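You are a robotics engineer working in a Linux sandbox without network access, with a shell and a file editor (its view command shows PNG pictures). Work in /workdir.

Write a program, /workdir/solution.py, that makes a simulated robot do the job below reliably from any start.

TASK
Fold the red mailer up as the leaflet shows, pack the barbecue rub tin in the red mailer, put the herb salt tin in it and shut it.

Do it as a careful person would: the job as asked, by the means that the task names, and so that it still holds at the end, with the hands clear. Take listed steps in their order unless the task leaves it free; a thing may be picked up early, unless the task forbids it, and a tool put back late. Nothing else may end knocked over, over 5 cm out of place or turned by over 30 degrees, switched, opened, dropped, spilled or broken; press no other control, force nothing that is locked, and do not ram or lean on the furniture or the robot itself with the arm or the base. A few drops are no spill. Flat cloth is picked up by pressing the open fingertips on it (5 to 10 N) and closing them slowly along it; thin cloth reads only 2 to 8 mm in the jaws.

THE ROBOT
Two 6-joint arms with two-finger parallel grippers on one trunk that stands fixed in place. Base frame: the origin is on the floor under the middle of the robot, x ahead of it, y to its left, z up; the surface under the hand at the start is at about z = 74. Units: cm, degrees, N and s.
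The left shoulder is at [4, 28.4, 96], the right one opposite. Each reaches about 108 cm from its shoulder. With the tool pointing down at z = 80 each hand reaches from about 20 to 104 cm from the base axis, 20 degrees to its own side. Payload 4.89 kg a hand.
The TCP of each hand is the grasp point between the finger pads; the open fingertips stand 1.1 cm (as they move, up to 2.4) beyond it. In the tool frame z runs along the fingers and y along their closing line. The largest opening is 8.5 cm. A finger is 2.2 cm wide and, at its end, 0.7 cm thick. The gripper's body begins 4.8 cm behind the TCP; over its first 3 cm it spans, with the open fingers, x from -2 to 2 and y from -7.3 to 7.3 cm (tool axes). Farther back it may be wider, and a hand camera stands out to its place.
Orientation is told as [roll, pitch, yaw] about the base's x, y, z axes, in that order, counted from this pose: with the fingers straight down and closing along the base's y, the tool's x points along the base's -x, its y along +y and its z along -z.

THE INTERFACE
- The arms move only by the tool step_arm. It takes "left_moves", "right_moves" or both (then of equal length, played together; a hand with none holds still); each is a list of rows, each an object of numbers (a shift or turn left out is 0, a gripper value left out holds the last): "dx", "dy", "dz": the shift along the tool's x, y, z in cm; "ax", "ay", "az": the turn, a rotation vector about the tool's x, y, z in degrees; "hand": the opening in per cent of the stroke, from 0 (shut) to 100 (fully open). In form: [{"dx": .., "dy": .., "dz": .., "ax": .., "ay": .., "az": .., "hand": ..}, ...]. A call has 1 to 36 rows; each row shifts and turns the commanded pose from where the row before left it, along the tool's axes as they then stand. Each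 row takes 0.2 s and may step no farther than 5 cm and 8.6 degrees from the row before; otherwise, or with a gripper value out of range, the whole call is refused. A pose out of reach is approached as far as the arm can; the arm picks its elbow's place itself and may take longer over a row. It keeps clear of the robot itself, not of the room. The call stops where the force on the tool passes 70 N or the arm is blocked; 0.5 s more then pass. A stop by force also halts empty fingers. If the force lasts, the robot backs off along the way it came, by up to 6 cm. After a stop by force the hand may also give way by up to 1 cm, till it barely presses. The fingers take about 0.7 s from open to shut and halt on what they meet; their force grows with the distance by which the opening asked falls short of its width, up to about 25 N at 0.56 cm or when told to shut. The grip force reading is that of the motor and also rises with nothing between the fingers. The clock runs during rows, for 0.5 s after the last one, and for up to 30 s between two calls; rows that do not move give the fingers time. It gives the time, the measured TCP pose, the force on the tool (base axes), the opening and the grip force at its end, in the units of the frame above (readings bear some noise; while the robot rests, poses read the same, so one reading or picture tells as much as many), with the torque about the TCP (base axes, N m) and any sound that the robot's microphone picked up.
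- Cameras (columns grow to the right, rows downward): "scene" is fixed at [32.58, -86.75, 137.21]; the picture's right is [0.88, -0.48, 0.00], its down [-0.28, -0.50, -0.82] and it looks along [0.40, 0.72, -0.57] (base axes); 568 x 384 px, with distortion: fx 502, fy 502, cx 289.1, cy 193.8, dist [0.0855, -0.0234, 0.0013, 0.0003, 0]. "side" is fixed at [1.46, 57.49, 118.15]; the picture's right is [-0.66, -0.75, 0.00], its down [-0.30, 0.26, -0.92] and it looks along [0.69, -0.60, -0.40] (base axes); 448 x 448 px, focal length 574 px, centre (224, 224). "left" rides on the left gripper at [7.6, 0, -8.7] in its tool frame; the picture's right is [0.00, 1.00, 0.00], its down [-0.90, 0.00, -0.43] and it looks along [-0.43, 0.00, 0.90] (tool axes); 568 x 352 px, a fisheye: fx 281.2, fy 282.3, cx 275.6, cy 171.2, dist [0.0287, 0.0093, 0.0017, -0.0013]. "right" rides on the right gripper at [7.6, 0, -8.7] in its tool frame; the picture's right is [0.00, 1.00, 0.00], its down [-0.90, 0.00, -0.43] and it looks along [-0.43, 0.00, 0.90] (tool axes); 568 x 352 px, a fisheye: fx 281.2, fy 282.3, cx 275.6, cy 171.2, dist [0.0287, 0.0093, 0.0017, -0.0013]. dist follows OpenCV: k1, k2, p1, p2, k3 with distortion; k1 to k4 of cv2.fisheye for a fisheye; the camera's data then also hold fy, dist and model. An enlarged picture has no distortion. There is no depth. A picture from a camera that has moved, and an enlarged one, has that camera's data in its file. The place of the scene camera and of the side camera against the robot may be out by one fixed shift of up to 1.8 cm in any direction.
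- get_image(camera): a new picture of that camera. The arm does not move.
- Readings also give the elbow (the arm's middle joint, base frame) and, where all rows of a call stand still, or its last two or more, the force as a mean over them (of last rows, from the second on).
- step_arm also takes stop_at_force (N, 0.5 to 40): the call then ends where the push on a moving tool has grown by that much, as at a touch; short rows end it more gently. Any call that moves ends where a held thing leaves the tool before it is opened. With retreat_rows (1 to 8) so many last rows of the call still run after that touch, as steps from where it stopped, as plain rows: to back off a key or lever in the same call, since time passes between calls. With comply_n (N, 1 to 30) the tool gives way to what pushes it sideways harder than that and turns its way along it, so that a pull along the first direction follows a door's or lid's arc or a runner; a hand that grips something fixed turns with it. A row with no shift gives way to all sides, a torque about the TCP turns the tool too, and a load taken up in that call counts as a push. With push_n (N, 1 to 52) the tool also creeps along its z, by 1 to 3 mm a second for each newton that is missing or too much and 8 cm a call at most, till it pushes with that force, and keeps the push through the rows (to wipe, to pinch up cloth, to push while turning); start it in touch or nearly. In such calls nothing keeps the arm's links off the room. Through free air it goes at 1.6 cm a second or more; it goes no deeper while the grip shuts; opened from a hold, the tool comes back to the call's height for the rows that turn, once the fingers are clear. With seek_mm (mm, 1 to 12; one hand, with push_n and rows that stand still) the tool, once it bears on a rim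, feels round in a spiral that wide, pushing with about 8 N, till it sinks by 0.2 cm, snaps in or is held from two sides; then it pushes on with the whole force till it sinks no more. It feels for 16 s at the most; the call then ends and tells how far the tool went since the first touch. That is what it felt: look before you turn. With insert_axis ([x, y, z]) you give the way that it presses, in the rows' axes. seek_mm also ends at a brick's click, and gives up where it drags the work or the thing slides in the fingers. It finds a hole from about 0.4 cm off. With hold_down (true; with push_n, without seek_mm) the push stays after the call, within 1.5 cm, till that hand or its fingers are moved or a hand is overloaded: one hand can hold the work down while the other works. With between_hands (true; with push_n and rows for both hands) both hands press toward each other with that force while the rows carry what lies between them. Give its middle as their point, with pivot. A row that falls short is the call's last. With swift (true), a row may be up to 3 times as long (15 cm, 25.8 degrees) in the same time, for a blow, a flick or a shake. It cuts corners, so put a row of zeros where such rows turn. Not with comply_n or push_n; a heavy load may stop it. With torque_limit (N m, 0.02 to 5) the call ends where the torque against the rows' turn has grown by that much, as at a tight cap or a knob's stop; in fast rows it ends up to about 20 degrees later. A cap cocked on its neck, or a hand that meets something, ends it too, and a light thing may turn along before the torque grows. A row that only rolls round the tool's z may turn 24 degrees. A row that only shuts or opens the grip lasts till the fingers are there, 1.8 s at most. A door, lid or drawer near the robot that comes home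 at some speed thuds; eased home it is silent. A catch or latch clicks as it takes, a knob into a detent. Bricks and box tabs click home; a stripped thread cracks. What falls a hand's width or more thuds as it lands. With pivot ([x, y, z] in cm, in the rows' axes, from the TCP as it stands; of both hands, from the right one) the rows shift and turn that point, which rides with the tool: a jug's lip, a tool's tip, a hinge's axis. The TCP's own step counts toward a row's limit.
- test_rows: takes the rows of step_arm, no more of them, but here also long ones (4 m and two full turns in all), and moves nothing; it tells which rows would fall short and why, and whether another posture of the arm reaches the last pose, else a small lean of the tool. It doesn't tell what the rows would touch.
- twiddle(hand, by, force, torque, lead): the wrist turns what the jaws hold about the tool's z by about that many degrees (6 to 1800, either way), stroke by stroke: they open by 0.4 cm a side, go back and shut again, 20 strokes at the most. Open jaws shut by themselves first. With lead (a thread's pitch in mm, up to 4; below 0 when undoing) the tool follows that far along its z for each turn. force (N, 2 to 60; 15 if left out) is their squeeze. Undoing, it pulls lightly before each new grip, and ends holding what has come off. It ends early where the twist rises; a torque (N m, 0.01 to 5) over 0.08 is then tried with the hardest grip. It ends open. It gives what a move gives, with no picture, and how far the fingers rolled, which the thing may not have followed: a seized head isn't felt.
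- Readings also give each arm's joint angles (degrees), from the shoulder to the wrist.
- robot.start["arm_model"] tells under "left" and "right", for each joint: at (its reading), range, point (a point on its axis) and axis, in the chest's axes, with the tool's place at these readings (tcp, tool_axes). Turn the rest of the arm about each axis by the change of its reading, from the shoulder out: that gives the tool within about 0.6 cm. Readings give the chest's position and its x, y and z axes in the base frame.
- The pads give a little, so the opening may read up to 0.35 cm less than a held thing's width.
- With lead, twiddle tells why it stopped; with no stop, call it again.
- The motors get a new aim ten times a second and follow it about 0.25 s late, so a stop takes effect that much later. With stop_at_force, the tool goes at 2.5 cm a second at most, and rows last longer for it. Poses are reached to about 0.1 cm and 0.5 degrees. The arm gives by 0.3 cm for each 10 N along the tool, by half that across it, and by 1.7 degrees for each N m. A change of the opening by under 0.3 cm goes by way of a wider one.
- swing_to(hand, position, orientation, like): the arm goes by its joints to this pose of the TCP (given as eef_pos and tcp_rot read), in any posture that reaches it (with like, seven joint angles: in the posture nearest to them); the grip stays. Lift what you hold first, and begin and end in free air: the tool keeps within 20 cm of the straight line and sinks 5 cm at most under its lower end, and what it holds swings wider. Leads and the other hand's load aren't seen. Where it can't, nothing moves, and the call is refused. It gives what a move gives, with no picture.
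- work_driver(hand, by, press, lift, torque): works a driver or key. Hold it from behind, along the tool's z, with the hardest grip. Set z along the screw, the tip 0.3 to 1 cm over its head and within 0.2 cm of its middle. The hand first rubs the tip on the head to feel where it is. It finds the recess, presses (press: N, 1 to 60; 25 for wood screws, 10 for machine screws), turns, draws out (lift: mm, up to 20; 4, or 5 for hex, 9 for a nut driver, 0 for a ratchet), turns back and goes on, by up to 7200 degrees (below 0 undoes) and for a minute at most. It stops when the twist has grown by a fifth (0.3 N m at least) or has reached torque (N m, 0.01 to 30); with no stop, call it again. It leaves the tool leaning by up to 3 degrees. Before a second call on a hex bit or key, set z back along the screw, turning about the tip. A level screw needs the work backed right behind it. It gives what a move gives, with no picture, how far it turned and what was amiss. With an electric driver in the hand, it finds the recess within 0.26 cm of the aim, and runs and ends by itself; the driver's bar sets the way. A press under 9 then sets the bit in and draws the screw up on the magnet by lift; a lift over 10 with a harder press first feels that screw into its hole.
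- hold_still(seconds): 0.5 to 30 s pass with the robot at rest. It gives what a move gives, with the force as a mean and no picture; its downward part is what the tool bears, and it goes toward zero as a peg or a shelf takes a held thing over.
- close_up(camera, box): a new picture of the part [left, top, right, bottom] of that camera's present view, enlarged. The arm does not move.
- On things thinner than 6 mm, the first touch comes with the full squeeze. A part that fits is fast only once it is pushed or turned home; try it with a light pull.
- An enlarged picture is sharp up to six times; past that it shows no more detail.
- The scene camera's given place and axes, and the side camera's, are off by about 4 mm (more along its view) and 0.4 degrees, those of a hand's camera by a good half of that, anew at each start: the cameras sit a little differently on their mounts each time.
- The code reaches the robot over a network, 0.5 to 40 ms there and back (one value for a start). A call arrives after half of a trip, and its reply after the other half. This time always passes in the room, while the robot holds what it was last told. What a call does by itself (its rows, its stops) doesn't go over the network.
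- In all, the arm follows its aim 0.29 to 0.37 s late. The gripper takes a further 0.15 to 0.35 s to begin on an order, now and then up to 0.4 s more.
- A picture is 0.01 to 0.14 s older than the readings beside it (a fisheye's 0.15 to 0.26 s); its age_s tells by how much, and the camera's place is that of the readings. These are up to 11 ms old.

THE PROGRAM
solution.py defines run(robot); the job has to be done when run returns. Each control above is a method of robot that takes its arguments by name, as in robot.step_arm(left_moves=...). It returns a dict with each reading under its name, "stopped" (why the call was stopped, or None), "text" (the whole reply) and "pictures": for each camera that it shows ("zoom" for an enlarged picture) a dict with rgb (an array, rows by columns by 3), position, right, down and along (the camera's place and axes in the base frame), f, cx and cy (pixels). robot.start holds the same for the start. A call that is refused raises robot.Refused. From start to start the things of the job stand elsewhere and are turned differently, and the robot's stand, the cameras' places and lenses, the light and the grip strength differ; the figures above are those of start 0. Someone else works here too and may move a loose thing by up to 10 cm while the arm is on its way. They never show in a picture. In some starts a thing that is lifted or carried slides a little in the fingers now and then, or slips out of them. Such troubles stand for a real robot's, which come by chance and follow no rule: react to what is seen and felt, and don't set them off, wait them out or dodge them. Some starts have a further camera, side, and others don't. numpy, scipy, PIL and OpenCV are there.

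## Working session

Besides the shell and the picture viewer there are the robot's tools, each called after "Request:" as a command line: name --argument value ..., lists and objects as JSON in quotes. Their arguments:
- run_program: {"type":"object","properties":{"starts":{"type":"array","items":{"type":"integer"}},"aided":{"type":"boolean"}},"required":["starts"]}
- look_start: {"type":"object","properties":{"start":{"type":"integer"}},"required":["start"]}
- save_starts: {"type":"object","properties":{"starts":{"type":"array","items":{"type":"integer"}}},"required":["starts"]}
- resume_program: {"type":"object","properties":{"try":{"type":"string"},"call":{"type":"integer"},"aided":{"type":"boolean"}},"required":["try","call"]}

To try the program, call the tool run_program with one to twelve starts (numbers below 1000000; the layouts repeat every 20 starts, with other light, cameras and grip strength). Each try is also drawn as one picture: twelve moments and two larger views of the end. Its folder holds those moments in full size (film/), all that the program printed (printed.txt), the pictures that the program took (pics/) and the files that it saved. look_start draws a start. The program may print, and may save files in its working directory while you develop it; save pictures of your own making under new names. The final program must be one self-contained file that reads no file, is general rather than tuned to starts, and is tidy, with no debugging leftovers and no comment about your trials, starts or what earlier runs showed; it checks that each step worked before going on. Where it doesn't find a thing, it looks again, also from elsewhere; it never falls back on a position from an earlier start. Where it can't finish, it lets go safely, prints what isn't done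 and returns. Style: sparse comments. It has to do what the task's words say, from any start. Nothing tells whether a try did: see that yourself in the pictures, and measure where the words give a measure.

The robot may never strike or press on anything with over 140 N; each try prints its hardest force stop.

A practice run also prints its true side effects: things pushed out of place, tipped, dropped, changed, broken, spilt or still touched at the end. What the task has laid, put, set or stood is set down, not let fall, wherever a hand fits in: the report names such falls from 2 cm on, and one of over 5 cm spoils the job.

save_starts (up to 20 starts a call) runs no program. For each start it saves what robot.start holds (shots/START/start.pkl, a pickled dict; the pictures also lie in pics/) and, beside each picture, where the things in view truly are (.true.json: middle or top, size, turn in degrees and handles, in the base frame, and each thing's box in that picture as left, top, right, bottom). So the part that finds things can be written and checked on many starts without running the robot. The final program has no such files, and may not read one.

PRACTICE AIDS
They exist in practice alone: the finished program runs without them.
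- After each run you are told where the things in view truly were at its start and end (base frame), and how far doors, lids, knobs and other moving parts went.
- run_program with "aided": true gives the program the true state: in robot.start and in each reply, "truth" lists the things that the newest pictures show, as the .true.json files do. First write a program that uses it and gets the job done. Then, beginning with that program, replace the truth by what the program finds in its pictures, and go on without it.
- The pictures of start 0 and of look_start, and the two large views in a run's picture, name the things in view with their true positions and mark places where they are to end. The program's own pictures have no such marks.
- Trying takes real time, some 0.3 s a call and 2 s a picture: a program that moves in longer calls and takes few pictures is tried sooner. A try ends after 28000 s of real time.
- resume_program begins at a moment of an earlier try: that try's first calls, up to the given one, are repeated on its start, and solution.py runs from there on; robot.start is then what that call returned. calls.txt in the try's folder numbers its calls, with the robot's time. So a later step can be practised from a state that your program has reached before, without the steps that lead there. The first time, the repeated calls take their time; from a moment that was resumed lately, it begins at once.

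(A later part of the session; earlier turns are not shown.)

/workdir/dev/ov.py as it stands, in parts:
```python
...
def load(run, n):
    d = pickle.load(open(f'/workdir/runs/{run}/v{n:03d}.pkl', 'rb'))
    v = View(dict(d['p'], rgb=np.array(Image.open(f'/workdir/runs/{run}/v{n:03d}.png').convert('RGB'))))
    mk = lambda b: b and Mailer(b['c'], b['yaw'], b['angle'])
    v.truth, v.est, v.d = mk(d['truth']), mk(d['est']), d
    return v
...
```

```bash
cd /workdir && cat dev/j.py
```

```text
class Job:
    def __init__(self, robot):
        self.robot, self.arms = robot, Arms(robot)
        self.mount = {h: np.zeros(3) for h in HANDS}
        self.box = self.table = None
        self.tins, self.latched = {}, set()

    # Looking

    def view(self, h):
        picture = dict(self.robot.get_image(camera=h)['pictures'][h])
        picture['position'] = picture['position'] + self.arms.pose(h)[1] @ self.mount[h]
        return View(picture)

    def views_from(self, poses):
        self.arms.go({h: self.arms.via(h, pose, 26) for h, pose in poses.items()}, rest=2)
        return [self.view(h) for h in poses]

    def overview(self, x, y, lean):
        return self.views_from({h: at(vec(x, y * SIDE[h], TABLE + 30), tool(-X, X, lean), STROKE) for h in HANDS})

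    def survey(self):
        views = self.overview(60, 24, 25)
        for h, view in zip(HANDS, views):
            self.mount[h] = mount_error(view, *self.arms.pose(h), self.arms.gap(h))
        views = [self.view(h) for h in HANDS] + self.overview(62, 24, -10)
        self.table = find_table(views)
        self.box = find_blank(views) or find_blank(self.overview(55, 16, 5))
        if not self.box:
            raise Failed('the mailer is not in sight')
        for name in TINS:
            self.find(name, views)

    def find(self, name, views=()):
        tin = find_tin(views, TINS[name])
        for place in ((58, 38, 10), (68, 38, -10), (58, 16, 10), (68, 16, -10)):
            tin = tin or find_tin(self.overview(*place), TINS[name])
        if not tin:
            raise Failed(f'the {name} is not in sight')
        self.tins[name] = tin

    def watch(self, h, lean=25, distance=27):
        R = tool(-X, SIDE[h] * Y, lean)
        middle = self.box(0, 3 if self.box.angle['back'] > 30 else 8, 3)
        return at(middle + 5 * SIDE[h] * Y - distance * R[:, 2], R)

    def aside(self, h):
        return self.arms.via(h, self.watch(h, 42, 34), 26)

    def look(self, before, parts):
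        """Measures the mailer anew, starting both from what a step should have left and from what was before it."""
        walls = [] if len(self.latched) == 2 else ['front', 'back']
        free = [*walls, 'lid', 'tuck', *parts]
        # A gap under the lid shows only from low down.
        first = 55 if self.box.elevation > 150 else 25
        for lean, reach, limit in ((first, 1, .06), (38, 4, .08), (15, 4, .12)):
            views = self.views_from({h: self.watch(h, lean) for h in HANDS})
            box, score = fit(views, self.box, free, reach)
            if misfit(views, box) > .02:
                between = Mailer((before.c + box.c) / 2, before.yaw + wrap(box.yaw - before.yaw) / 2,
                                 {name: (before.angle[name] + self.box.angle[name]) / 2 for name in PANELS})
                for guess in (before, between):
                    other, value = fit(views, fit(views, guess, (), 4, 1)[0], free, 2)
                    if value > 1.005 * score:
                        box, score = other, value
            if misfit(views, box) > limit:
                fallen = Mailer(before.c, before.yaw, {**before.angle, 'base': 50, 'back': max(50, before.angle['back'])})
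                fallen, value = fit(views, fit(views, fallen, (), 4, 1)[0], ['base', *free], 2)
                if value > score and fallen.angle['base'] > 30:
                    box = fallen
            if box.angle['back'] < 15 and box.elevation < 8:
                box.angle.update(back=0, lid=0, tuck=box.elevation + box.angle['tuck'])
                box = fit(views, box, ['front', 'tuck', *parts])[0]
            self.box = box
            if misfit(views, box) < limit:
                return
        raise Failed('the mailer does not look as it should')

    def has_moved(self, h):
        view = self.view(h)
        box, score = fit([view], self.box, (), 2, .12)
        moved = np.linalg.norm(box.c - self.box.c) > 1 and score - view.score(self.box.polygons()) > .05 * view.red.sum()
        if moved:
            self.box = box
        return moved

    def approach(self, h, paths):
        """Moves to just short of the mailer, and makes sure with one hand's camera that it's still in its place."""
        self.arms.go(paths, rest=2)
        if self.has_moved(h):
            raise Failed('the mailer was moved')

    # Small motions

    def hold(self, h, point, R, others, height, newtons):
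        arms = self.arms
        self.approach(h, {h: arms.via(h, at(point + 5 * Z, R), height), **others})
        arms.go({h: [at(point + 1.2 * Z, R)]})
        arms.go({h: [at(point + .3 * Z, R)]}, step=.5, stop_at_force=5)
        arms.push(h, -Z, newtons, hold_down=True)

    def pinch(self, h):
        self.arms.go({h: [self.arms.here(h, gap=0)]}, rest=3)
        self.still_pinched(h)

    def still_pinched(self, h):
        if not .1 < self.arms.gap(h) < .75:
            raise Failed('no card between the fingers')

    def withdraw(self, h, length, gap=None):
        arms = self.arms
        if gap:
            arms.go({h: [arms.here(h, gap=gap)]}, rest=2)
        arms.go({h: [arms.here(h, -length * arms.aim[h][1][:, 2])]})

    def back_off(self):
        for h in HANDS:
            try:
                if self.arms.point(h)[2] < TABLE + 24:
                    self.withdraw(h, 9, self.arms.gap(h) + 1.5)
            except (Failed, self.robot.Refused):
                pass

    # Placing the mailer

    def flat_place(self):
        yaw = 0 if self.box.u[0] > 0 else 180
        return Place((self.table[0] + 13.5, -6 * cos(yaw)), yaw)

    def facing_place(self):
        return Place((np.clip(58, self.table[0] + 10.5, self.table[0] + 21), 0), -90)

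    def lies_at(self, goal, turn, x, y):
        shift = abs(goal.c - self.box.c)
        return abs(wrap(goal.yaw - self.box.yaw)) < turn and shift[0] < x and shift[1] < y

    def drag(self):
        """Slides the flat blank under two fingertips, which go farther than it does as they slip."""
        arms, box, goal = self.arms, self.box, self.flat_place()
        turn, shift = np.clip(2.1 * wrap(goal.yaw - box.yaw), -80, 80), 1.7 * (goal.c - box.c)
        shift *= 16 / max(16, np.linalg.norm(shift))
        start = box(0, 8.5 * (box.v @ rot(Z, -turn / 2) @ Y) ** 2)
        end = box.c + shift + rot(Z, turn) @ (start - box.c)
        end[0] = max(end[0], self.table[0] + 3 + 12 * abs(sin(turn / 2)))

        def press(h, t, z):
            out = SIDE[h] * rot(Z, (t - .5) * turn) @ Y
            return at(start + t * (end - start) + 12 * out + z * Z, tool(out, out, 15), 0, CORNER * (-1, 1, 1))
        self.approach('left', {h: arms.via(h, press(h, 0, 7), 9) for h in HANDS})
        arms.go({h: [press(h, 0, 1.3)] for h in HANDS})
        arms.go({h: [press(h, 0, -.1)] for h in HANDS}, step=.5)
        n = int(max(abs(turn) / 5, np.linalg.norm(end - start) / 1.5)) + 2
        arms.go({h: [press(h, t, -.1) for t in np.linspace(0, 1, n + 1)[1:]] for h in HANDS}, stop_at_force=25)
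        self.box = box.changed((), np.r_[shift[:2], turn] * .45)

    def move_box(self, goal):
        arms, box = self.arms, self.box
        h = 'right' if box.v[1] > 0 else 'left'
        grip = lambda place, z, gap: at(place(0, -5.8, z), tool(SIDE[h] * place.u), gap)
        self.approach(h, {h: arms.via(h, grip(box, 9, 4), 12), OTHER[h]: self.aside(OTHER[h])})
        arms.go({h: [grip(box, 3.2, 4)]})
        self.pinch(h)
        turn = wrap(goal.yaw - box.yaw)
        arms.go({h: [grip(Place(box.c + t * (goal.c - box.c), box.yaw + t * turn), 3.2, 0) for t in np.linspace(0, 1, 16)[1:]]})
        self.box = Mailer(goal.c, goal.yaw, box.angle)
        self.withdraw(h, 7, 3)

    def set_upright(self):
        """Rocks a mailer that has fallen back on its lid onto its base, by the top edge of the front wall."""
        arms, box = self.arms, self.box
        h, start = 'right' if box.v[1] > 0 else 'left', box.angle['base']
        behind = lambda a, off: at(box(3, 5.66 + off, -3) + 13 * box.slope(151 - a), tool(-box.v))
        self.approach(h, {h: arms.via(h, behind(start, 6), 22), OTHER[h]: self.aside(OTHER[h])})
        arms.go({h: [behind(a, 1) for a in np.linspace(start, 0, 9)] + [behind(0, 4)]}, step=1, rest=2)
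        box.angle.update(base=0, front=88)

    def lay_out(self):
        self.achieve('lay the blank out', self.drag, lambda: self.lies_at(self.flat_place(), 13, 2.5, 4), tries=8)

    def face(self):
        goal = self.facing_place()
        self.achieve('turn the mailer to the robot', partial(self.move_box, goal), lambda: self.lies_at(goal, 12, 4, 5))

    # Front and back wall

    def pry(self, h, name, u, v, radius):
        """Raises a flat panel by the friction of the fingers' side on its edge."""
        arms, out = self.arms, np.sign(v) * self.box.v
        R = tool(out)
        for _ in range(7):
            start = self.box.angle[name]
            if start > 16:
                return
            edge = self.box.on(name, u, v)
            edge[2] = TABLE
            arms.go({h: [at(edge + 1.2 * out + 2.5 * Z, R, 0, CORNER), at(edge + .7 * out + .5 * Z, R, 0, CORNER)]})
            arms.go({h: [at(edge + .6 * out + .02 * Z, R, 0, CORNER)]}, step=.3)
            arms.push(h, -out, 11)
            p, start = arms.aim[h][0], start if start > 5 else 0
            arc = lambda a: radius * (sin(a) * Z + cos(a) * out)
            arms.go({h: [(p + arc(a) - arc(start), R, 0) for a in np.linspace(start, 50, 8)[1:]]}, stop_at_force=30)
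            arms.go({h: [arms.here(h, 3.5 * out), at(edge + 2 * out + 12 * Z, R, 0, CORNER)]}, rest=2)
            self.box = fit([self.view(h)], self.box, [name])[0]
        raise Failed(f'the {name} does not come off the table')

    @staticmethod
    def on_wall(hinge, out, angle, lean):
        return touching(hinge + 4.4 * (cos(angle) * out + sin(angle) * Z), sin(angle) * out - cos(angle) * Z, tool(out, out, lean))

    def front_wall(self):
        if self.box.angle['front'] < 30:
            self.lay_out()
        arms, box = self.arms, self.box
        h = 'right' if box.v[1] > 0 else 'left'
        out = -box.v
        ready = arms.via(h, at(box(3, -14, 8), tool(out), 0, CORNER), 12)
        self.hold(OTHER[h], box(3, 2.5), tool(-out, -out, 30), {h: ready}, 12, 25)
        self.pry(h, 'front', 3, -11.95, 6.3)
        hinge, R = self.box(3, -5.66, .14), tool(out, out, 40)
        arms.go({h: [at(hinge + d * out + z * Z, R, 0, CORNER) for d, z in ((8, 5), (7.2, 1.3))]})
        arms.go({h: [at(hinge + 5 * out + 1.3 * Z, R, 0, CORNER)] +
                    [self.on_wall(hinge, out, a, np.clip(150 - a, 20, 40)) for a in np.linspace(30, 156, 16)]})
        arms.wait(8)
        arms.go({h: [self.on_wall(hinge, out, a, 20) for a in (120, 100, 80, 60)]})
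        self.box.angle.update({'front': 88, ('front ear', -1): -25, ('front ear', 1): -25})

    def lift_lid(self, h):
        """Pulls the lid up by its tuck, so that there is room for a finger behind the back wall."""
        arms, box = self.arms, self.box
        out, far = box.v, np.sign(box.u[0])
        near = -far * box.u
        low = np.sign(tool(near)[:, 1] @ out)
        crease = box.local(box.on('lid', 0, 22.91))
        start = np.degrees(np.arctan2(crease[2], crease[1] - 5.66))

        def grip(a, r, gap):
            point = box(-4 * far, 5.66, .14) + 17.2 * box.slope(a) + r * box.slope(40 + .45 * a)
            return at(point, tool(near, out, 50 - .45 * a), gap)
        if start < 6:
            start, R = 0, tool(near, out, 50)
            path = [at(box(-4 * far, v, z), R, 3.5, finger(3.5, low)) for v, z in ((31, 6), (29.2, .75), (26.8, .75), (25.6, 1.6))]
        else:
            path = arms.via(h, grip(start, 8, 7), 20)
        arms.go({h: path + [grip(start, 2.6, None)]})
        self.pinch(h)
        arms.go({h: [grip(a, 2.6, 0) for a in np.linspace(start, 105, 15)[1:]]})
        arms.wait(3)
        arms.go({h: [grip(a, 2.6, 0) for a in np.linspace(105, 58, 6)[1:]]})
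        box.angle.update(back=49, lid=3, tuck=3)
        self.withdraw(h, 5.5, 3)
        arms.go({h: [at(box(far, 27, 18), tool(near, out, 30))]})

    def back_wall(self):
        arms, box = self.arms, self.box
        h = 'left' if box.v[1] > 0 else 'right'
        g, out, far = OTHER[h], box.v, np.sign(box.u[0])
        ready = {h: arms.via(h, at(box(far, 31, 8 if box.elevation < 15 else 18), tool(out), 0, CORNER), 26)}
        if box.on('tuck', 0, 28.5)[2] < TABLE + 1.7:
            self.hold(g, box(far, 14), tool(-out, -out, 30), ready, 12, 25)
            self.pry(h, 'tuck', far, 28.55, 5.6)
            box, ready = self.box, {}
        self.hold(g, box(far, -2), tool(-out, -out, 18), ready, 5, 30)
        if box.angle['back'] < 30:
            self.lift_lid(h)
        hinge, R = box(far, 5.66, .14), tool(out, out, 44)
        arms.go({h: [at(box(far, 27, 8), R)]})
        arms.go({h: [at(box(far, 22, 2.2), R), at(box(far, 11, 2.2), R), self.on_wall(hinge, out, 50, 44)]}, step=2.5)
        arms.go({h: [self.on_wall(hinge, out, a, np.clip(160 - a, 32, 44)) for a in np.linspace(50, 151, 13)[1:]]})
        arms.wait(8)
        box.angle.update(back=78, lid=-24, tuck=2)
        arms.go({h: [self.on_wall(hinge, out, a, 44) for a in (120, 100, 80, 60)] +
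                    [at(box(far, 24, 4), R), at(box(-8 * far, 28, 14), tool(-far * box.u, out, 30))]})
        self.withdraw(g, 12)

    # Ears and side walls

    def ear(self, h, part):
        arms, box = self.arms, self.box
        end = 1 if part == 'back' else -1
        name, out, wall = (part + ' ear', -SIDE[h]), -SIDE[h] * box.u, end * box.v
        start, tilt = box.angle[name], rot(np.cross(Z, wall), 2)
        sag = (.1 + 3.5 * cos(box.angle[part])) * wall

        def grip(a, gap, shift=0):
            along = cos(a) * out - sin(a) * wall
            point = box(0, 5.66 * end, .14) + 10 * out + tilt @ (4 * along + 3 * Z)
            return at(point + shift, tilt @ tool(end * along, along, 22), gap)
        axis = grip(start, 0)[1][:, 2]
        arms.go({h: arms.via(h, grip(start, 4, sag - 5 * axis), 10) + [grip(start, 4, sag), grip(start, 3.4)]})
        self.pinch(h)
        box.angle[name] = 45
        arms.go({h: [grip(a, 0) for a in np.linspace(start, 152, int((152 - start) / 7.5) + 2)[1:]]})
        self.still_pinched(h)
        arms.wait(7)
        arms.go({h: [grip(a, 0) for a in np.linspace(152, 92, 9)[1:]]})
        box.angle[name] = 90
        self.withdraw(h, 6, 2)

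    def ears(self, h):
        self.face()
        box, s = self.box, -SIDE[h]
        out = s * box.u
        ready = self.arms.via(h, at(box(17 * s, 3, 10), tool(out, out, 22)), 12)
        self.hold(OTHER[h], box(-14 * s, 0), tool(-out, -out, 25), {h: ready}, 12, 15)
        for part in ('back', 'front'):
            if box.angle[part + ' ear', s] < 70:
                self.ear(h, part)

    def clamp(self, g, others, by_ear=False):
        """Takes the mailer by its front wall, or by a back ear so as to hold the back wall just short of upright.

        Returns the waypoint for a tilt of the mailer toward that hand and a further fold of the held wall."""
        arms, box = self.arms, self.box
        own = -SIDE[g] * box.u
        if by_ear:
            point, R = box(0, 3.3, 3.2) + 10 * own, tool(-box.v, -box.v, 8)
            end, upright = 1, np.clip(86.5 - box.angle['back'], 0, 12)
        else:
            point, R = box(0, -5.7, 3) + 3.5 * own, tool(own, own, 25)
            end, upright = -1, -1.5

        def held(tilt=0, fold=0):
            hinge, pivot = box(0, 5.66 * end, .14), box.c + 10.33 * own
            F, T = rot(end * box.u, upright + fold), rot(np.cross(Z, own), tilt)
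            return at(pivot + T @ (hinge + F @ (point - hinge) - pivot), T @ F @ R)
        self.approach(g, {g: arms.via(g, at(point - 6 * R[:, 2], R, 3.5), 12), **others})
        arms.go({g: [at(point, R, 3.5)]})
        self.pinch(g)
        arms.go({g: [held()]})
        return held

    def side_wall(self, h):
        self.face()
        arms, box = self.arms, self.box
        s, g = -SIDE[h], OTHER[h]
        out = s * box.u
        low = np.sign(tool(-box.v)[:, 1] @ out)
        sweep = lambda u, z, lean, gap: at(box(u * s, 2.7, z), tool(-box.v, out, lean), gap, finger(gap, low))
        astride = lambda u, z, lean, gap: at(box(u * s, 2.7, z), tool(-box.v, -box.v, lean), gap)
        held = self.clamp(g, {h: arms.via(h, sweep(26, 3, 45, 0), 12)}, by_ear=-s not in self.latched)
        if box.angle['top', s] + box.angle['inner', s] < 60:
            arms.go({g: [held(3), held(6)], h: [sweep(26, .75, 45, 0)]})
            arms.go({h: [sweep(21.5, .75, 45, 0), sweep(21, 2.5, 45, 0)]}, step=2)
            arms.go({g: [held(3), held()]})
            arms.go({h: [sweep(u, z, 45, 0) for u, z in ((18.5, 6), (15, 8.3), (11, 9), (8.3, 8.8))]}, step=2)
            arms.go({h: [sweep(12.5, 5.5, 50, 5.5)]}, rest=2)
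        else:
            arms.go({h: [sweep(24, 2, 50, 8.5)]}, rest=3)
            arms.go({h: [sweep(u, z, 50, 8.5) for u, z in ((21, 1.2), (14, 1.3), (11.6, 3.2), (10.6, 4.3))]}, step=2)
        box.angle.update({('outer', s): 50, ('top', s): 45, ('inner', s): 55})
        arms.go({h: [sweep(10.6, 4.3, lean, 5.5) for lean in (50, 41, 33, 25, 16, 8, 0)]}, step=1)
        arms.go({h: [astride(8.8, 3.8, 0, 5.5), astride(9, 3.6, 0, 3.5)]}, rest=2)
        arms.go({h: [astride(9.1, 2.8, 18, 3.5), astride(9.2, 1.9, 37, 3.5)]}, step=1)
        arms.clicks = 0
        for z, fold in ((1.9, 0), (1.9, -3), (1.6, 3), (2.2, -5), (1.9, 0)):
            arms.go({g: [held(0, fold)], h: [astride(10, z, 37, 2.5), astride(10, z, 37, 0)]}, rest=4)
            arms.go({h: [astride(10, z, 37, .75)]}, rest=3)
            arms.go({h: [astride(10, .7, 37, .75)]}, step=.2, stop_at_force=30)
            if arms.clicks > 1:
                break
        arms.go({h: [arms.here(h, gap=3)]}, rest=2)
        arms.go({h: [at(box(10 * s, 2, 11), tool(-box.v, -box.v, 30), 3)]})
        if arms.clicks:
            self.latched.add(s)
            box.angle.update({(part, s): 90 for part in ('outer', 'top', 'inner')}, back=90, front=91)
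            # The tabs click just short of their seat, so the wall is pressed home from above.
            seat = lambda z: at(box(9.8 * s, 0, z), tool(-box.v, -box.v, 20), 0, CORNER * (-1, 1, 1))
            arms.go({h: [seat(9)]}, rest=3)
            arms.go({h: [seat(7.2)]})
            arms.go({h: [seat(5.7)]}, step=.3, stop_at_force=22)
            arms.go({h: [seat(10)]})
        self.withdraw(g, 10, 3)

    # Tins

    def hand_for(self, name):
        return 'left' if self.tins[name].c[1] > self.box.c[1] else 'right'

    def tin_place(self, name):
        return self.box.local(self.tins[name].c)[:2]

    def pick(self, name):
        arms, h = self.arms, self.hand_for(name)

        def over(z):
            tin = self.tins[name]
            return at(tin(0, 0, z), tool(-tin.u if tin.u[0] > 0 else tin.u), 8.3)
        paths = {h: arms.via(h, over(10), 26), OTHER[h]: self.aside(OTHER[h])}
        for _ in range(6):
            arms.go(paths, rest=2)
            expected = self.tins[name]
            self.find(name, [self.view(h)])
            height = arms.point(h)[2] - TABLE
            if height > 12 or np.linalg.norm(self.tins[name].c - expected.c) > 2:
                paths = {h: arms.via(h, over(10), 10 if height < 12 else 26)}
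            elif height > 6:
                paths = {h: [over(3.5)]}
            else:
                break
        else:
            raise Failed(f'the {name} does not stay in its place')
        arms.go({h: [over(2.5)]})
        if not arms.go({h: [over(.1)]}, step=.5, stop_at_force=12):
            raise Failed(f'the fingers came down on the {name}')
        arms.go({h: [arms.here(h, gap=0)]}, rest=3)
        self.still_held(h)
        return h

    def still_held(self, h):
        if abs(self.arms.gap(h) - TIN[1]) > .5:
            raise Failed('no tin between the fingers')

    def set_down(self, h):
        arms = self.arms
        arms.go({h: [arms.here(h, (TABLE + .05 - arms.point(h)[2]) * Z)]}, step=.4, stop_at_force=4, carrying=True)
        arms.go({h: [arms.here(h, gap=6.4)]}, rest=2)

    def carry(self, h, path):
        try:
            self.arms.go({h: path}, step=3, rest=1, carrying=True)
            self.still_held(h)
        except Failed:
            if self.arms.gap(h) > 1.5:
                self.set_down(h)
            raise

    def see_tin(self, h, name):
        arms = self.arms
        arms.go({h: [arms.here(h, (TABLE + 14 - arms.point(h)[2]) * Z)]}, rest=2)
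        self.find(name, [self.view(h)])

    def spot(self, name):
        """A place for a tin that is clear of the folding."""
        edge, right, left = self.table
        tin = self.tins[name]
        y = min(44, left - 4.5) if tin.c[1] > self.box.c[1] else max(-44, right + 4.5)
        others = [other.c for key, other in self.tins.items() if key != name]
        places = [vec(x, y, TABLE) for x in (np.clip(tin.c[0], edge + 10, edge + 28), edge + 10, edge + 28)]
        return next((p for p in places if np.linalg.norm(p - others[0]) > 13), places[0])

    def is_parked(self, name):
        return abs(self.tins[name].c[1]) > abs(self.spot(name)[1]) - 1.5

    def park(self, name):
        h = self.pick(name)
        self.carry(h, [self.arms.here(h, 1.5 * Z), at(self.spot(name) + 1.6 * Z, tool(-X))])
        self.set_down(h)
        self.see_tin(h, name)

    def is_packed(self, name):
        return all(abs(self.tin_place(name)) < (9, 4.5))

    def pack(self, name):
        u = self.tin_place(name)[0]
        if abs(u) < 19.5:
            # A tin that lies by the wall leaves no room for the hand.
            return self.move_box(Place(self.box(u - np.copysign(23, u), 0), self.box.yaw))
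        arms, h = self.arms, self.pick(name)
        own = -SIDE[h]
        place = lambda u, z: at(self.box(u, .3, z), tool(-self.box.v))
        lane = max(24, abs(self.box.local(arms.point(h))[0]))
        self.carry(h, [arms.here(h, 1.5 * Z), place(lane * own, 1.6), place(24 * own, 1.6)])
        self.has_moved(OTHER[h])
        taken = [self.tin_place(key)[0] for key in TINS if key != name and self.is_packed(key)]
        s = -np.sign(taken[0]) if taken else own
        self.carry(h, [place(20 * own, 1.6), place(18 * own, 8.5), place(2.4 * s, 8.5), place(2.4 * s, 2.8)])
        self.set_down(h)
        self.see_tin(h, name)

    def is_by_wall(self, name):
        return self.is_packed(name) and abs(self.tin_place(name)[0]) > 4.3

    def slide(self, name):
        """The hand is too wide to set a tin by the wall, so the first one is slid there."""
        arms, box, h = self.arms, self.box, self.hand_for(name)
        place = lambda u, v, z: at(box(u, v, z), tool(-box.v))
        self.approach(OTHER[h], {h: arms.via(h, place(0, 0, 14), 26), OTHER[h]: self.aside(OTHER[h])})
        self.see_tin(h, name)
        if not self.is_packed(name):
            raise Failed(f'the {name} is not in the mailer')
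        tin, (u, v) = self.tins[name], self.tin_place(name)
        s, v = np.sign(u), np.clip(v, -1.5, 1.5)
        behind = u - s * (1.6 + (TIN[0] * abs(tin.u @ box.u) + TIN[1] * abs(tin.v @ box.u)) / 2)
        arms.go({h: [place(behind, v, 9), place(behind, v, 2.6)]})
        if arms.go({h: [place(behind, v, .8), place(1.5 * s, v, .8)]}, step=.5, stop_at_force=10):
            arms.go({h: [place(.5 * s, v, .8)]})
        self.see_tin(h, name)

    # Lid

    def wing(self, h):
        self.face()
        arms, box = self.arms, self.box
        name, out = ('wing', -SIDE[h]), -SIDE[h] * box.u
        start, elevation = box.angle[name], box.elevation

        def grip(a, gap, e, back=0):
            tilt = rot(np.cross(Z, box.v), 90 - e)
            along = cos(a) * out - sin(a) * box.v
            R = tilt @ tool(along, along, 22)
            return at(box.on_lid(0, e, 6.7) + 9.19 * out + 3.6 * tilt @ along - back * R[:, 2], R, gap)
        self.clamp(OTHER[h], {h: arms.via(h, grip(start, 5, elevation, 6), 22)})
        arms.go({h: [grip(start, 5, elevation)]})
        self.pinch(h)
        box.angle[name] = 45
        angles = np.linspace(start, 155, int((155 - start) / 7.5) + 2)[1:]
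        arms.go({h: [grip(a, 0, np.interp(a - start, (0, 60), (elevation, 80))) for a in angles]})
        self.still_pinched(h)
        arms.wait(8)
        arms.go({h: [grip(a, 0, 80) for a in np.linspace(155, 94, 9)[1:]]})
        box.angle[name] = 88
        self.withdraw(h, 8, 3)
        self.withdraw(OTHER[h], 10, 3)

    def tuck(self):
        self.face()
        arms, box, h = self.arms, self.box, 'right'
        e, t = box.elevation, box.angle['tuck']

        def grip(e, t, gap, back=0):
            R = tool(box.u, box.v, min(12, 90 - e - t))
            return at(box.on_lid(0, e, 10.97, t, 3) - back * R[:, 2], R, gap)
        self.approach('left', {'left': self.aside('left'), h: arms.via(h, grip(e, t, 6, 5), 26)})
        arms.go({h: [grip(e, t, 6)]})
        self.pinch(h)
        arms.go({h: [grip(e + k * (70 - e), t + k * (108 - t), 0) for k in np.linspace(0, 1, 16)[1:]]})
        self.still_pinched(h)
        arms.wait(4)
        arms.go({h: [grip(70 + 45 * k, 108 - 48 * k, 0) for k in np.linspace(0, 1, 8)[1:]] + [grip(e, 60, 0) for e in (109, 103, 97)]})
        box.angle.update(lid=4, tuck=58)
        self.withdraw(h, 6, 3)

    def shut(self):
        """One hand straddles the lid's front crease and steers the tuck in, the other backs the mailer up."""
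        self.face()
        arms, box, h, g = self.arms, self.box, 'right', 'left'
        e, t = box.elevation, box.angle['tuck']
        back = np.sign(tool(box.u)[:, 1] @ box.v)
        top = lambda e: box.on_lid(0, e, 8.2) + .14 * box.slope(e - 90)
        press = lambda e, lean: at(top(e), tool(box.u, box.v, lean), 5, finger(5, back))

        def straddle(e, t, off=0):
            front = box.on_lid(0, e, 10.97, t, 2.8) + (.14 + off) * box.slope(e + t - 90)
            gap = np.linalg.norm(front - top(e))
            return at(front, tool(box.u, box.v, min(25, 180 - e - t / 2)), gap, finger(gap, -back))
        self.approach(g, {g: self.aside(g), h: arms.via(h, straddle(e, t, 3) if e < 155 else press(155, -25), 26)})
        if e < 155:
            arms.go({h: [straddle(e + k * (135 - e), t + k * (85 - t)) for k in np.linspace(0, 1, 9)]})
            R = rot(box.u, -15) @ tool(-box.u, -box.u, 25)
            arms.go({g: arms.via(g, at(box(0, 8.5, 3), R), 16) + [at(box(0, 6.5, 3), R)]})
            way = (138, 96), (141, 106), (143, 115), (148, 115), (153, 114), (157, 111), (160, 108)
            arms.go({h: [straddle(*p) for p in way]}, step=.7)
        arms.go({h: [press(161, -25), press(163, -12)]}, step=.7, rest=2)
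        arms.go({h: [press(e, -5) for e in (170, 175, 181)]}, step=.7, stop_at_force=20)
        arms.wait(8)
        box.angle.update(lid=90, tuck=89)
        arms.go({h: [arms.here(h, 12 * Z)], g: [arms.here(g, 12 * Z + 2 * box.v)]})
        arms.wait(3)

    # The whole job

    def achieve(self, what, action, done, parts=(), tin=None, tries=6):
        """Repeats a step until a fresh look shows it done."""
        trouble = ''
        for _ in range(tries):
            if done() and self.box.stands:
                return
            before = self.box.changed((), np.zeros(3))
            try:
                (action if self.box.stands else self.set_upright)()
            except (Failed, self.robot.Refused) as error:
                trouble = f' ({error})'
                self.back_off()
                if tin:
                    self.find(tin)
            self.look(before, parts)
        if not (done() and self.box.stands):
            raise Failed(f'could not {what}{trouble}')

    def steps(self):
        bent = lambda least, *names: lambda: all(self.box.angle[name] > least for name in names)
        for name in TINS:
            yield f'move the {name} aside', partial(self.park, name), partial(self.is_parked, name), (), name
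        yield 'raise the front wall', self.front_wall, bent(79, 'front'), [('front ear', -1), ('front ear', 1)]
        yield 'raise the back wall', self.back_wall, bent(67, 'back')
        for h in ('right', 'left'):
            ears = [(name, -SIDE[h]) for name in ('front ear', 'back ear')]
            yield f'fold the {h} ears in', partial(self.ears, h), bent(70, *ears), ears
        for h in HANDS:
            s = -SIDE[h]
            parts = [(name, s) for name in ('outer', 'top', 'inner')]
            yield f'lock the {h} side wall', partial(self.side_wall, h), lambda: s in self.latched and bent(78, parts[0])(), parts
        first, second = TINS
        yield f'pack the {first}', partial(self.pack, first), partial(self.is_packed, first), (), first
        yield 'make room beside it', partial(self.slide, first), partial(self.is_by_wall, first), (), first
        yield f'pack the {second}', partial(self.pack, second), partial(self.is_packed, second), (), second
        for h in HANDS:
            wing = 'wing', -SIDE[h]
            yield f'fold the {h} wing', partial(self.wing, h), bent(72, wing), [wing]
        yield 'fold the tuck', self.tuck, bent(35, 'tuck')
        yield 'shut the lid', self.shut, lambda: self.box.elevation > 176 and self.box.angle['tuck'] > 70

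    def work(self):
        steps, what = self.steps(), 'find the things'
        try:
            self.survey()
            for what, *step in steps:
                self.achieve(what, *step)
        except (Failed, self.robot.Refused) as error:
            self.back_off()
            print(f'Stopped: {error}. Not done: ' + ', '.join([what] + [step[0] for step in steps]) + '.')
        else:
            print('Both tins are packed and the mailer is shut.')
```

```bash
cd /workdir && cat dev/dbg.py dev/inj.py dev/sum.sh dev/pics.py dev/ov.py; cat /tmp/t3.py; ls runs | tail -30
```

```text
import pickle, sys, time
from PIL import Image
np.set_printoptions(precision=2, suppress=True, linewidth=200)
LOG = []
def say(*a):
    if not LOG: LOG.append(open('log.txt', 'w'))
    print(*a, file=LOG[0], flush=True)
TN = {'front': 'front wall', 'back': 'back wall', 'lid': 'lid', 'tuck': 'tuck flap'}
for _s, _w in ((-1, 'left'), (1, 'right')):
    for _k, _n in (('front ear', 'front ear'), ('back ear', 'back ear'), ('wing', 'lid wing'), ('outer', 'outer wall'), ('top', 'wall top'), ('inner', 'inner wall')):
        TN[_k, _s] = _w + ' ' + _n
def short(k):
    return k[0] if isinstance(k, str) else 'LR'[k[1] > 0] + ''.join(w[0] for w in k[0].split())
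class Spy:
    fine = 1
    def __init__(s, robot):
        s.r = robot; s.T = {}; s.start = robot.start; s.Refused = robot.Refused; s.n = 0; s.last = robot.start; s.old = {}; s.note(robot.start, '')
    def note(s, r, k):
        for t in r.get('truth') or []: s.T[t['name'].replace('red mailer ', '')] = t
        if k in ('step_arm', 'hold_still'):
            s.last = r
            f = sys._getframe(2); names = []
            while f and len(names) < 2:
                if f.f_code.co_name not in ('go', 'push', 'wait', 'f', 'spy'): names.append(f'{f.f_code.co_name}:{f.f_lineno}')
                f = f.f_back
            new = {k: round(s.T[n]['now'], 1) for k, n in TN.items() if n in s.T}
            m = s.T.get('red mailer')
            pose = (*m['centre'][:2], m['yaw']) if m else ''
            ch = ' '.join(f'{short(k)}={v}' for k, v in new.items() if abs(s.old.get(k, 0) - v) > s.fine)
            s.old.update({k: v for k, v in new.items() if abs(s.old.get(k, 0) - v) > s.fine})
            say(f" {s.n} {r['t']:.0f}s", '<'.join(names), pose if pose != s.old.get('pose') else '', ch,
                *[f"{h[0]}{r[h + '_grip_width']:.2f}" + (str(np.round(r[h + '_wrist_force']).astype(int)) if np.linalg.norm(r[h + '_wrist_force']) > 3 else '') for h in HANDS])
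            s.old['pose'] = pose
            if r.get('stopped') and 'as was asked' not in r['stopped']: say('  !', s.n, r['stopped'][:120])
            for w in ('heard', 'short by'):
                i = r.get('text', '').find(w)
                if i >= 0: say('  *', s.n, r['text'][max(0, i - 200 * (w != 'heard')):i + 40].replace('\n', ' '))
        return r
    def __getattr__(s, k):
        def f(**kw):
            s.n += 1
            return s.note(getattr(s.r, k)(**kw), k)
        return f
    def box(s):
        m = s.T.get('red mailer')
        if m: return Mailer(m['centre'], m['yaw'], {k: s.T.get(TN.get(k), {}).get('now', 0) for k in PANELS})
_fit, _misfit = fit, misfit
class Dev(Job):
    seen = []
    def dump(self, b): return b and dict(c=b.c, yaw=b.yaw, angle=dict(b.angle))
    def view(self, h):
        v = super().view(h); self.seen = self.seen[-1:] + [v]
        p = {k: x for k, x in v.picture.items() if k != 'rgb'}; n = self.robot.n
        Image.fromarray(np.asarray(v.picture['rgb'])).save(f'v{n:03d}.png')
        pickle.dump(dict(p=p, h=h, by=sys._getframe(1).f_code.co_name, truth=self.dump(self.robot.box()), est=self.dump(self.box), T=dict(self.robot.T)), open(f'v{n:03d}.pkl', 'wb'))
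        return v
    def report(self, tag, views):
        b, t = self.box, self.robot.box()
        line = ' '.join(f'{short(k)}={v:.0f}' + (f'({t.angle[k]:.0f})' if t else '') for k, v in b.angle.items() if abs(v) > 1.5 or t and abs(t.angle[k]) > 1.5)
        say(f'# {self.robot.n} {tag} mis %.3f' % misfit(views, b), b.c[:2], '%.1f' % wrap(b.yaw), *(('err', (b.c - t.c)[:2], '%.1f' % wrap(b.yaw - t.yaw)) if t else ()), line)
        pickle.dump(dict(box=self.dump(b), mount=self.mount, table=self.table, latched=self.latched, tins={k: (p.c, p.yaw) for k, p in self.tins.items()}), open(f's{self.robot.n:03d}.state', 'wb'))
    def survey(self):
        super().survey(); say('# table', self.table, self.mount); self.report('survey', self.seen)
    def look(self, before, parts):
        t0 = time.process_time()
        try: super().look(before, parts)
        finally: self.report('look %.1fs' % (time.process_time() - t0), self.seen)
    def has_moved(self, h):
        b = self.box; r = super().has_moved(h); v = self.seen[-1]
        q, sc = fit([v], b, (), 2, .12)
        say(f'# {self.robot.n} moved? {r} %.2f %.3f' % (np.linalg.norm(q.c - b.c), (sc - v.score(b.polygons())) / (1 + v.red.sum())))
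        return r
    def pry(self, h, name, *a):
        try: super().pry(h, name, *a)
        finally: self.report('pry', self.seen[-1:])
    def find(self, name, views=()):
        super().find(name, views); p, t = self.tins[name], self.robot.T.get(name)
        say(f'# {self.robot.n} tin', name[:4], p.c[:2], '%.0f' % p.yaw, *(('err', p.c[:2] - t['centre'][:2], '%.0f' % (wrap(2 * (p.yaw - t['yaw'])) / 2)) if t else ()))
    def achieve(self, what, action, *a, **k):
        def act():
            say('## ' + what)
            try: action()
            except Exception as e:
                say('## FAILED', repr(e)[:150]); raise
        super().achieve(what, act, *a, **k)


# fault injection, dev only: start yaw -> (rub the front wall, which tin, u of the drop)
INJ = {67: (0, 0, 15), -174: (1, 0, 12), 38: (1, 0, 8.5), -104: (0, 0, 4), 129: (1, 1, 14), -155: (1, 1, 10.5), -52: (0, 1, 7), -157: (1, 0, -1), 168: (1, 1, 16), -28: (1, 0, 10), -47: (1, 1, 4), -77: (1, 0, 17)}
class Inj(Dev):
    def __init__(s, robot):
        super().__init__(robot)
        y = robot.T['red mailer']['yaw']; s.cfg = INJ[min(INJ, key=lambda k: abs(wrap(k - y)))]; say('## INJ', s.cfg)
        s.did = set(); go = s.arms.go
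        def spy(paths, *a, **k):
            f = sys._getframe(1); h = next(iter(paths))
            if f.f_code.co_name == 'back_wall' and len(paths[h]) == 12 and 'tip' not in s.did:
                s.did.add('tip'); go({h: paths[h][:5]})
                if s.cfg[0]:
                    g = OTHER[h]; go({h: [paths[h][0], s.arms.here(h, 12 * s.box.v + 0 * Z)]})
                    go({g: [s.arms.here(g, 1 * Z), s.arms.here(g, 1 * Z - 3 * s.box.v), s.arms.here(g, 8 * Z - 3 * s.box.v)]}, step=1)
                raise Failed('injected stop')
            if f.f_code.co_name == 'carry' and len(paths[h]) == 4 and 'drop' not in s.did and s.cfg[1] == s.is_packed('barbecue rub tin'):
                s.did.add('drop'); own = -SIDE[h]
                go({h: paths[h][:2] + [at(s.box(s.cfg[2] * own, .3, 8.5), tool(-s.box.v))]}, step=3)
                go({h: [s.arms.here(h, gap=6.5)]}, rest=2); go({h: [s.arms.here(h, 6 * Z)]}); go({h: [s.arms.here(h, gap=0)]}, rest=2)
                raise Failed('injected drop')
            return go(paths, *a, **k)
        s.arms.go = spy
    def find(s, name, views=()):
        try: super().find(name, views)
        finally: say('# true', s.robot.T.get(name))


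def run(robot):
    Inj(Spy(robot)).work()
for d in "$@"; do echo "== $d"; grep -E '^## |  !|moved\? True|short by' $d/log.txt | cut -c1-130 | uniq -c | awk '$1>1 || /FAILED|!|True|short by/ || seen[$0]++'; grep -E ' look ' $d/log.txt | awk '{for(i=1;i<NF;i++) if($i=="mis" && $(i+1)>m) m=$(i+1)} END{print "max mis", m}'; done
import sys, glob
from PIL import Image, ImageDraw
d=sys.argv[1]; ns=[int(a) for a in sys.argv[2:]]
W,H=426,264
im=Image.new('RGB',(4*W,((len(ns)+3)//4)*H))
for i,n in enumerate(ns):
    f=(glob.glob(f'runs/{d}/pics/{n:03d}_*.png') or glob.glob(f'runs/{d}/v{n:03d}.png'))[0]
    p=Image.open(f).resize((W,H)); ImageDraw.Draw(p).text((4,4),f.split("/")[-1],fill=(0,0,255)); im.paste(p,(i%4*W,i//4*H))
im.save('/tmp/chk.png')
import sys, pickle
sys.path.insert(0, '/workdir')
from solution import *
from PIL import Image
def load(run, n):
    d = pickle.load(open(f'/workdir/runs/{run}/v{n:03d}.pkl', 'rb'))
    v = View(dict(d['p'], rgb=np.array(Image.open(f'/workdir/runs/{run}/v{n:03d}.png').convert('RGB'))))
    mk = lambda b: b and Mailer(b['c'], b['yaw'], b['angle'])
    v.truth, v.est, v.d = mk(d['truth']), mk(d['est']), d
    return v
def draw(v, box, ev=False):
    im = np.ascontiguousarray(v.picture['rgb'])
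    if ev: im = np.uint8(np.dstack([v.red, v.pale, v.pale]) * 200)
    im = cv2.resize(im, None, fx=1.25, fy=1.25)
    if box:
        for p in box.polygons()[1::2]: cv2.polylines(im, [np.int32((v.project(p) + .1) * 1.25 * 16)], True, (0, 255, 0), 1, cv2.LINE_AA, 4)
    return im
def sheet(ims):
    ims = ims + [0 * ims[0]] * (len(ims) % 2)
    Image.fromarray(np.vstack([np.hstack(ims[i:i + 2]) for i in range(0, len(ims), 2)])).save('/workdir/pics/m.png')
if __name__ == '__main__':
    vs = [load(sys.argv[1], int(n)) for n in sys.argv[2:]]
    sheet([i for v in vs for i in (draw(v, None), draw(v, v.truth, True))])
import sys, glob, time; sys.path.insert(0,'/workdir/dev')
from ov import *
np.set_printoptions(precision=2,suppress=True)
def find_outline(view, box, avoid):
    light = cv2.GaussianBlur(np.log(np.asarray(view.picture['rgb']).astype(np.float32) + 40), (0, 0), .8)
    slope = np.hypot(cv2.Sobel(light, -1, 1, 0), cv2.Sobel(light, -1, 0, 1)).max(2) / 8
    points = grid(box.c[0] + vec(-18, 18), box.c[1] + vec(-36, 36), TIN[2], .2)
    edges = view.sample(np.clip(slope / SL, 0, 1) * (view.sample.__self__.red < 2), points)
    free = np.linalg.norm(points - avoid, axis=-1) > 4
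    offsets = .2 * np.moveaxis(np.mgrid[-32:33, -32:33], 0, -1)
    best = 0, None
    for yaw in range(0, 180, 4):
        beyond = abs(offsets @ rot(Z, yaw)[:2, :2]) - vec(*TIN[:2]) / 2
        out = beyond.max(-1)
        around = (out > .6) & (out < 1.2)
        score = np.min([cv2.filter2D(edges, -1, side / side.sum()) for side in ((abs(out) < .15) & (beyond.argmax(-1) == k) & (s * (offsets @ rot(Z, yaw)[:2, k]) > 0) for k in (0, 1) for s in (-1, 1))], 0) if MIN else cv2.filter2D(edges, -1, (abs(out) < .15) / (abs(out) < .15).sum())
        score = (score - cv2.filter2D(edges, -1, around / around.sum())) * free
        if score.max() > best[0]:
            best = score.max(), Place(points.reshape(-1, 3)[score.argmax()], yaw)
    return best
SL=float(sys.argv[1]); MIN=int(sys.argv[2])
for s,name,other in ((61,'barbecue rub tin','herb salt tin'),(66,'barbecue rub tin','herb salt tin'),(94,'herb salt tin','barbecue rub tin'),(75,'herb salt tin','barbecue rub tin')):
    fs=sorted(glob.glob(f'/workdir/runs/050_start{s}/v*.png')); out=[]
    for f in fs[-8:]:
        v=load(f'050_start{s}',int(f[-7:-4])); T=v.d['T']; t=time.time()
        sc,p=find_outline(v,v.est,vec(*T[other]['centre']))
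        out.append('%.2f/%.1f/%.0f'%(sc,np.linalg.norm(p.c[:2]-T[name]['centre'][:2]),abs(wrap(2*(p.yaw-T[name]['yaw']))/2)))
    print(s,*out,'%.1fs'%(time.time()-t))
044_start2003
044_start3004
044_start4005
044_start5007
044_start6009
044_start7010
044_start8012
044_start9013
045_start12019
046_start3004
047_start9013
048_start13000
048_start14001
048_start15006
048_start16008
048_start17011
048_start18014
048_start19015
048_start20017
048_start21003
048_start22019
049_start13000
050_start60
050_start61
050_start63
050_start66
050_start68
050_start71
050_start75
050_start94
```

```bash
cd /workdir && grep -n -A200 '## shut the lid' runs/050_start71/log.txt | cut -c1-230 | grep -E 'shut|look|tin' | head -70; python3 - <<'E'
import json,glob
for s in range(20):
    f=glob.glob(f'/workdir/shots/{s}/pics/*scene*.true.json') or glob.glob(f'/workdir/shots/{s}/*scene*.true.json')
    d=json.load(open(f[0])); d=d if isinstance(d,list) else d.get('things',d)
    print(s,[(t['name'][:4],round(t['centre'][1])) for t in d if t['name'] in('barbecue rub tin','herb salt tin','red mailer')])
E
```

```text
391:## shut the lid
392- 368 736s approach:515<shut:972   l0.00 r7.03
394- 370 739s shut:974<act:1123 (59.0, 0.2, -90.0) l=43.2 t=82.0 Lw=87.9 Rw=87.9 l0.00 r4.33[-1 -1  3]
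396- 371 740s shut:974<act:1123 (59.2, 0.2, -90.0)  l0.00 r4.38[-2 -2  4]
397- 372 744s shut:976<act:1123 (59.1, 0.2, -90.0) t=84.8 l0.00[3 0 2] r4.38[-1 -1  3]
398- 373 748s shut:978<act:1123 (59.0, 0.3, -90.0) l=67.0 t=105.0 l0.00 r3.76[-2  0  2]
399- 374 750s shut:979<act:1123 (58.9, 0.2, -90.0) l=69.7 t=103.2 l0.00 r5.07
400- 375 752s shut:980<act:1123  l=81.4 t=97.0 l0.00 r5.29[ 4 -1 19]
401- 376 760s shut:981<act:1123   l0.00 r5.29[ 5 -1 19]
402- 377 762s shut:983<act:1123 (58.8, 0.2, -90.0)  l0.00 r4.96
403- 378 765s shut:984<act:1123   l0.00 r4.96
404- 379 770s views_from:442<look:483   l0.00 r0.00
405-# 381 look 0.8s mis 0.006 [58.69  0.  ] -90.6 err [-0.11 -0.2 ] -0.6 f=91(89) b=90(91) l=83(81) t=93(97) Lfe=90(90) Lbe=91(90) Lw=86(89) Lo=90(90) Lt=90(87) Li=90(93) Rfe=90(90) Rbe=94(90) Rw=86(89) Ro=89(90) Rt=90(86) Ri=90(9
406:## shut the lid
407- 382 776s approach:515<shut:972   l0.00 r5.05
409- 384 778s shut:979<act:1123   l0.00 r5.05
410- 385 780s shut:980<act:1123   l0.00 r5.05[ 0 -1  3]
411- 386 789s shut:981<act:1123 (58.4, 0.2, -91.0)  l0.00 r5.05[1 1 4]
412- 387 790s shut:983<act:1123 (58.3, 0.2, -91.0)  l0.00 r5.03
413- 388 794s shut:984<act:1123   l0.00 r5.03
414- 389 798s views_from:442<look:483   l0.00 r0.01
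415-# 391 look 1.0s mis 0.006 [58.31 -0.12] -90.9 err [ 0.01 -0.33] 0.1 f=91(89) b=90(91) l=83(81) t=92(97) Lfe=90(90) Lbe=91(90) Lw=86(89) Lo=90(90) Lt=90(87) Li=90(93) Rfe=90(90) Rbe=94(90) Rw=86(89) Ro=89(90) Rt=90(86) Ri=90(94
416:## shut the lid
417- 392 804s approach:515<shut:972   l0.00 r5.09
419- 394 807s shut:979<act:1123   l0.00 r5.09
420- 395 808s shut:980<act:1123   l0.00 r5.34[ 2 -5 15]
421- 396 817s shut:981<act:1123 (58.3, 0.3, -91.0)  l0.00 r5.34[ 2 -4 15]
422- 397 818s shut:983<act:1123   l0.00 r5.10
423- 398 822s shut:984<act:1123   l0.00 r5.10
424- 399 826s views_from:442<look:483   l0.00 r0.01
425-# 401 look 0.8s mis 0.006 [58.25  0.  ] -90.9 err [-0.05 -0.3 ] 0.1 f=91(89) b=90(91) l=83(81) t=92(97) Lfe=90(90) Lbe=91(90) Lw=86(89) Lo=90(90) Lt=90(87) Li=90(93) Rfe=90(90) Rbe=94(90) Rw=86(89) Ro=89(90) Rt=90(86) Ri=90(94
426:## shut the lid
427- 402 832s approach:515<shut:972   l0.00 r5.05
429- 404 835s shut:979<act:1123   l0.00 r5.05
430- 405 837s shut:980<act:1123   l0.00 r5.03[-1 -2  4]
431- 406 845s shut:981<act:1123 (58.0, 0.3, -91.0)  l0.00 r5.02
432- 407 847s shut:983<act:1123   l0.00 r4.94
433- 408 850s shut:984<act:1123   l0.00 r4.94
434- 409 855s views_from:442<look:483   l0.00 r0.00
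435-# 411 look 1.0s mis 0.006 [58.    0.06] -91.7 err [ 0.   -0.24] -0.7 f=91(89) b=90(91) l=83(81) t=91(97) Lfe=90(90) Lbe=91(90) Lw=86(89) Lo=90(90) Lt=90(87) Li=90(93) Rfe=90(90) Rbe=94(90) Rw=86(89) Ro=89(90) Rt=90(86) Ri=90(9
436:## shut the lid
437- 412 861s approach:515<shut:972   l0.00 r5.04
439- 414 864s shut:979<act:1123   l0.00 r5.04
440- 415 866s shut:980<act:1123   l0.00 r5.13[-1 -2  4]
441- 416 874s shut:981<act:1123   l0.00 r5.13[ 0 -2  6]
442- 417 876s shut:983<act:1123   l0.00 r5.05
443- 418 879s shut:984<act:1123   l0.00 r5.05
444- 419 884s views_from:442<look:483   l0.00 r0.00
445-# 421 look 0.8s mis 0.009 [58.    0.06] -91.3 err [ 0.   -0.24] -0.3 f=91(89) b=90(91) l=90(81) t=89(97) Lfe=90(90) Lbe=91(90) Lw=86(89) Lo=90(90) Lt=90(87) Li=90(93) Rfe=90(90) Rbe=94(90) Rw=86(89) Ro=89(90) Rt=90(86) Ri=90(9
0 [('red ', -2), ('barb', 26), ('herb', -34)]
1 [('red ', -6), ('barb', 29), ('herb', -40)]
2 [('red ', 11), ('barb', 32), ('herb', -33)]
3 [('red ', -7), ('barb', 20), ('herb', -37)]
4 [('red ', -2), ('barb', 34), ('herb', -29)]
5 [('red ', 12), ('barb', 34), ('herb', -31)]
6 [('red ', -18), ('barb', 16), ('herb', -42)]
7 [('red ', 7), ('barb', 32), ('herb', -27)]
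8 [('red ', 6), ('barb', 29), ('herb', -24)]
9 [('red ', -11), ('barb', 24), ('herb', -33)]
10 [('red ', -8), ('barb', 19), ('herb', -46)]
11 [('red ', 5), ('barb', 39), ('herb', -24)]
12 [('red ', 4), ('barb', 39), ('herb', -37)]
13 [('red ', -6), ('barb', 39), ('herb', -32)]
14 [('red ', 15), ('barb', 34), ('herb', -28)]
15 [('red ', 13), ('barb', 50), ('herb', -37)]
16 [('red ', -3), ('barb', 35), ('herb', -38)]
17 [('red ', -7), ('barb', 35), ('herb', -33)]
18 [('red ', 5), ('barb', 24), ('herb', -45)]
19 [('red ', -1), ('barb', 21), ('herb', -41)]
```

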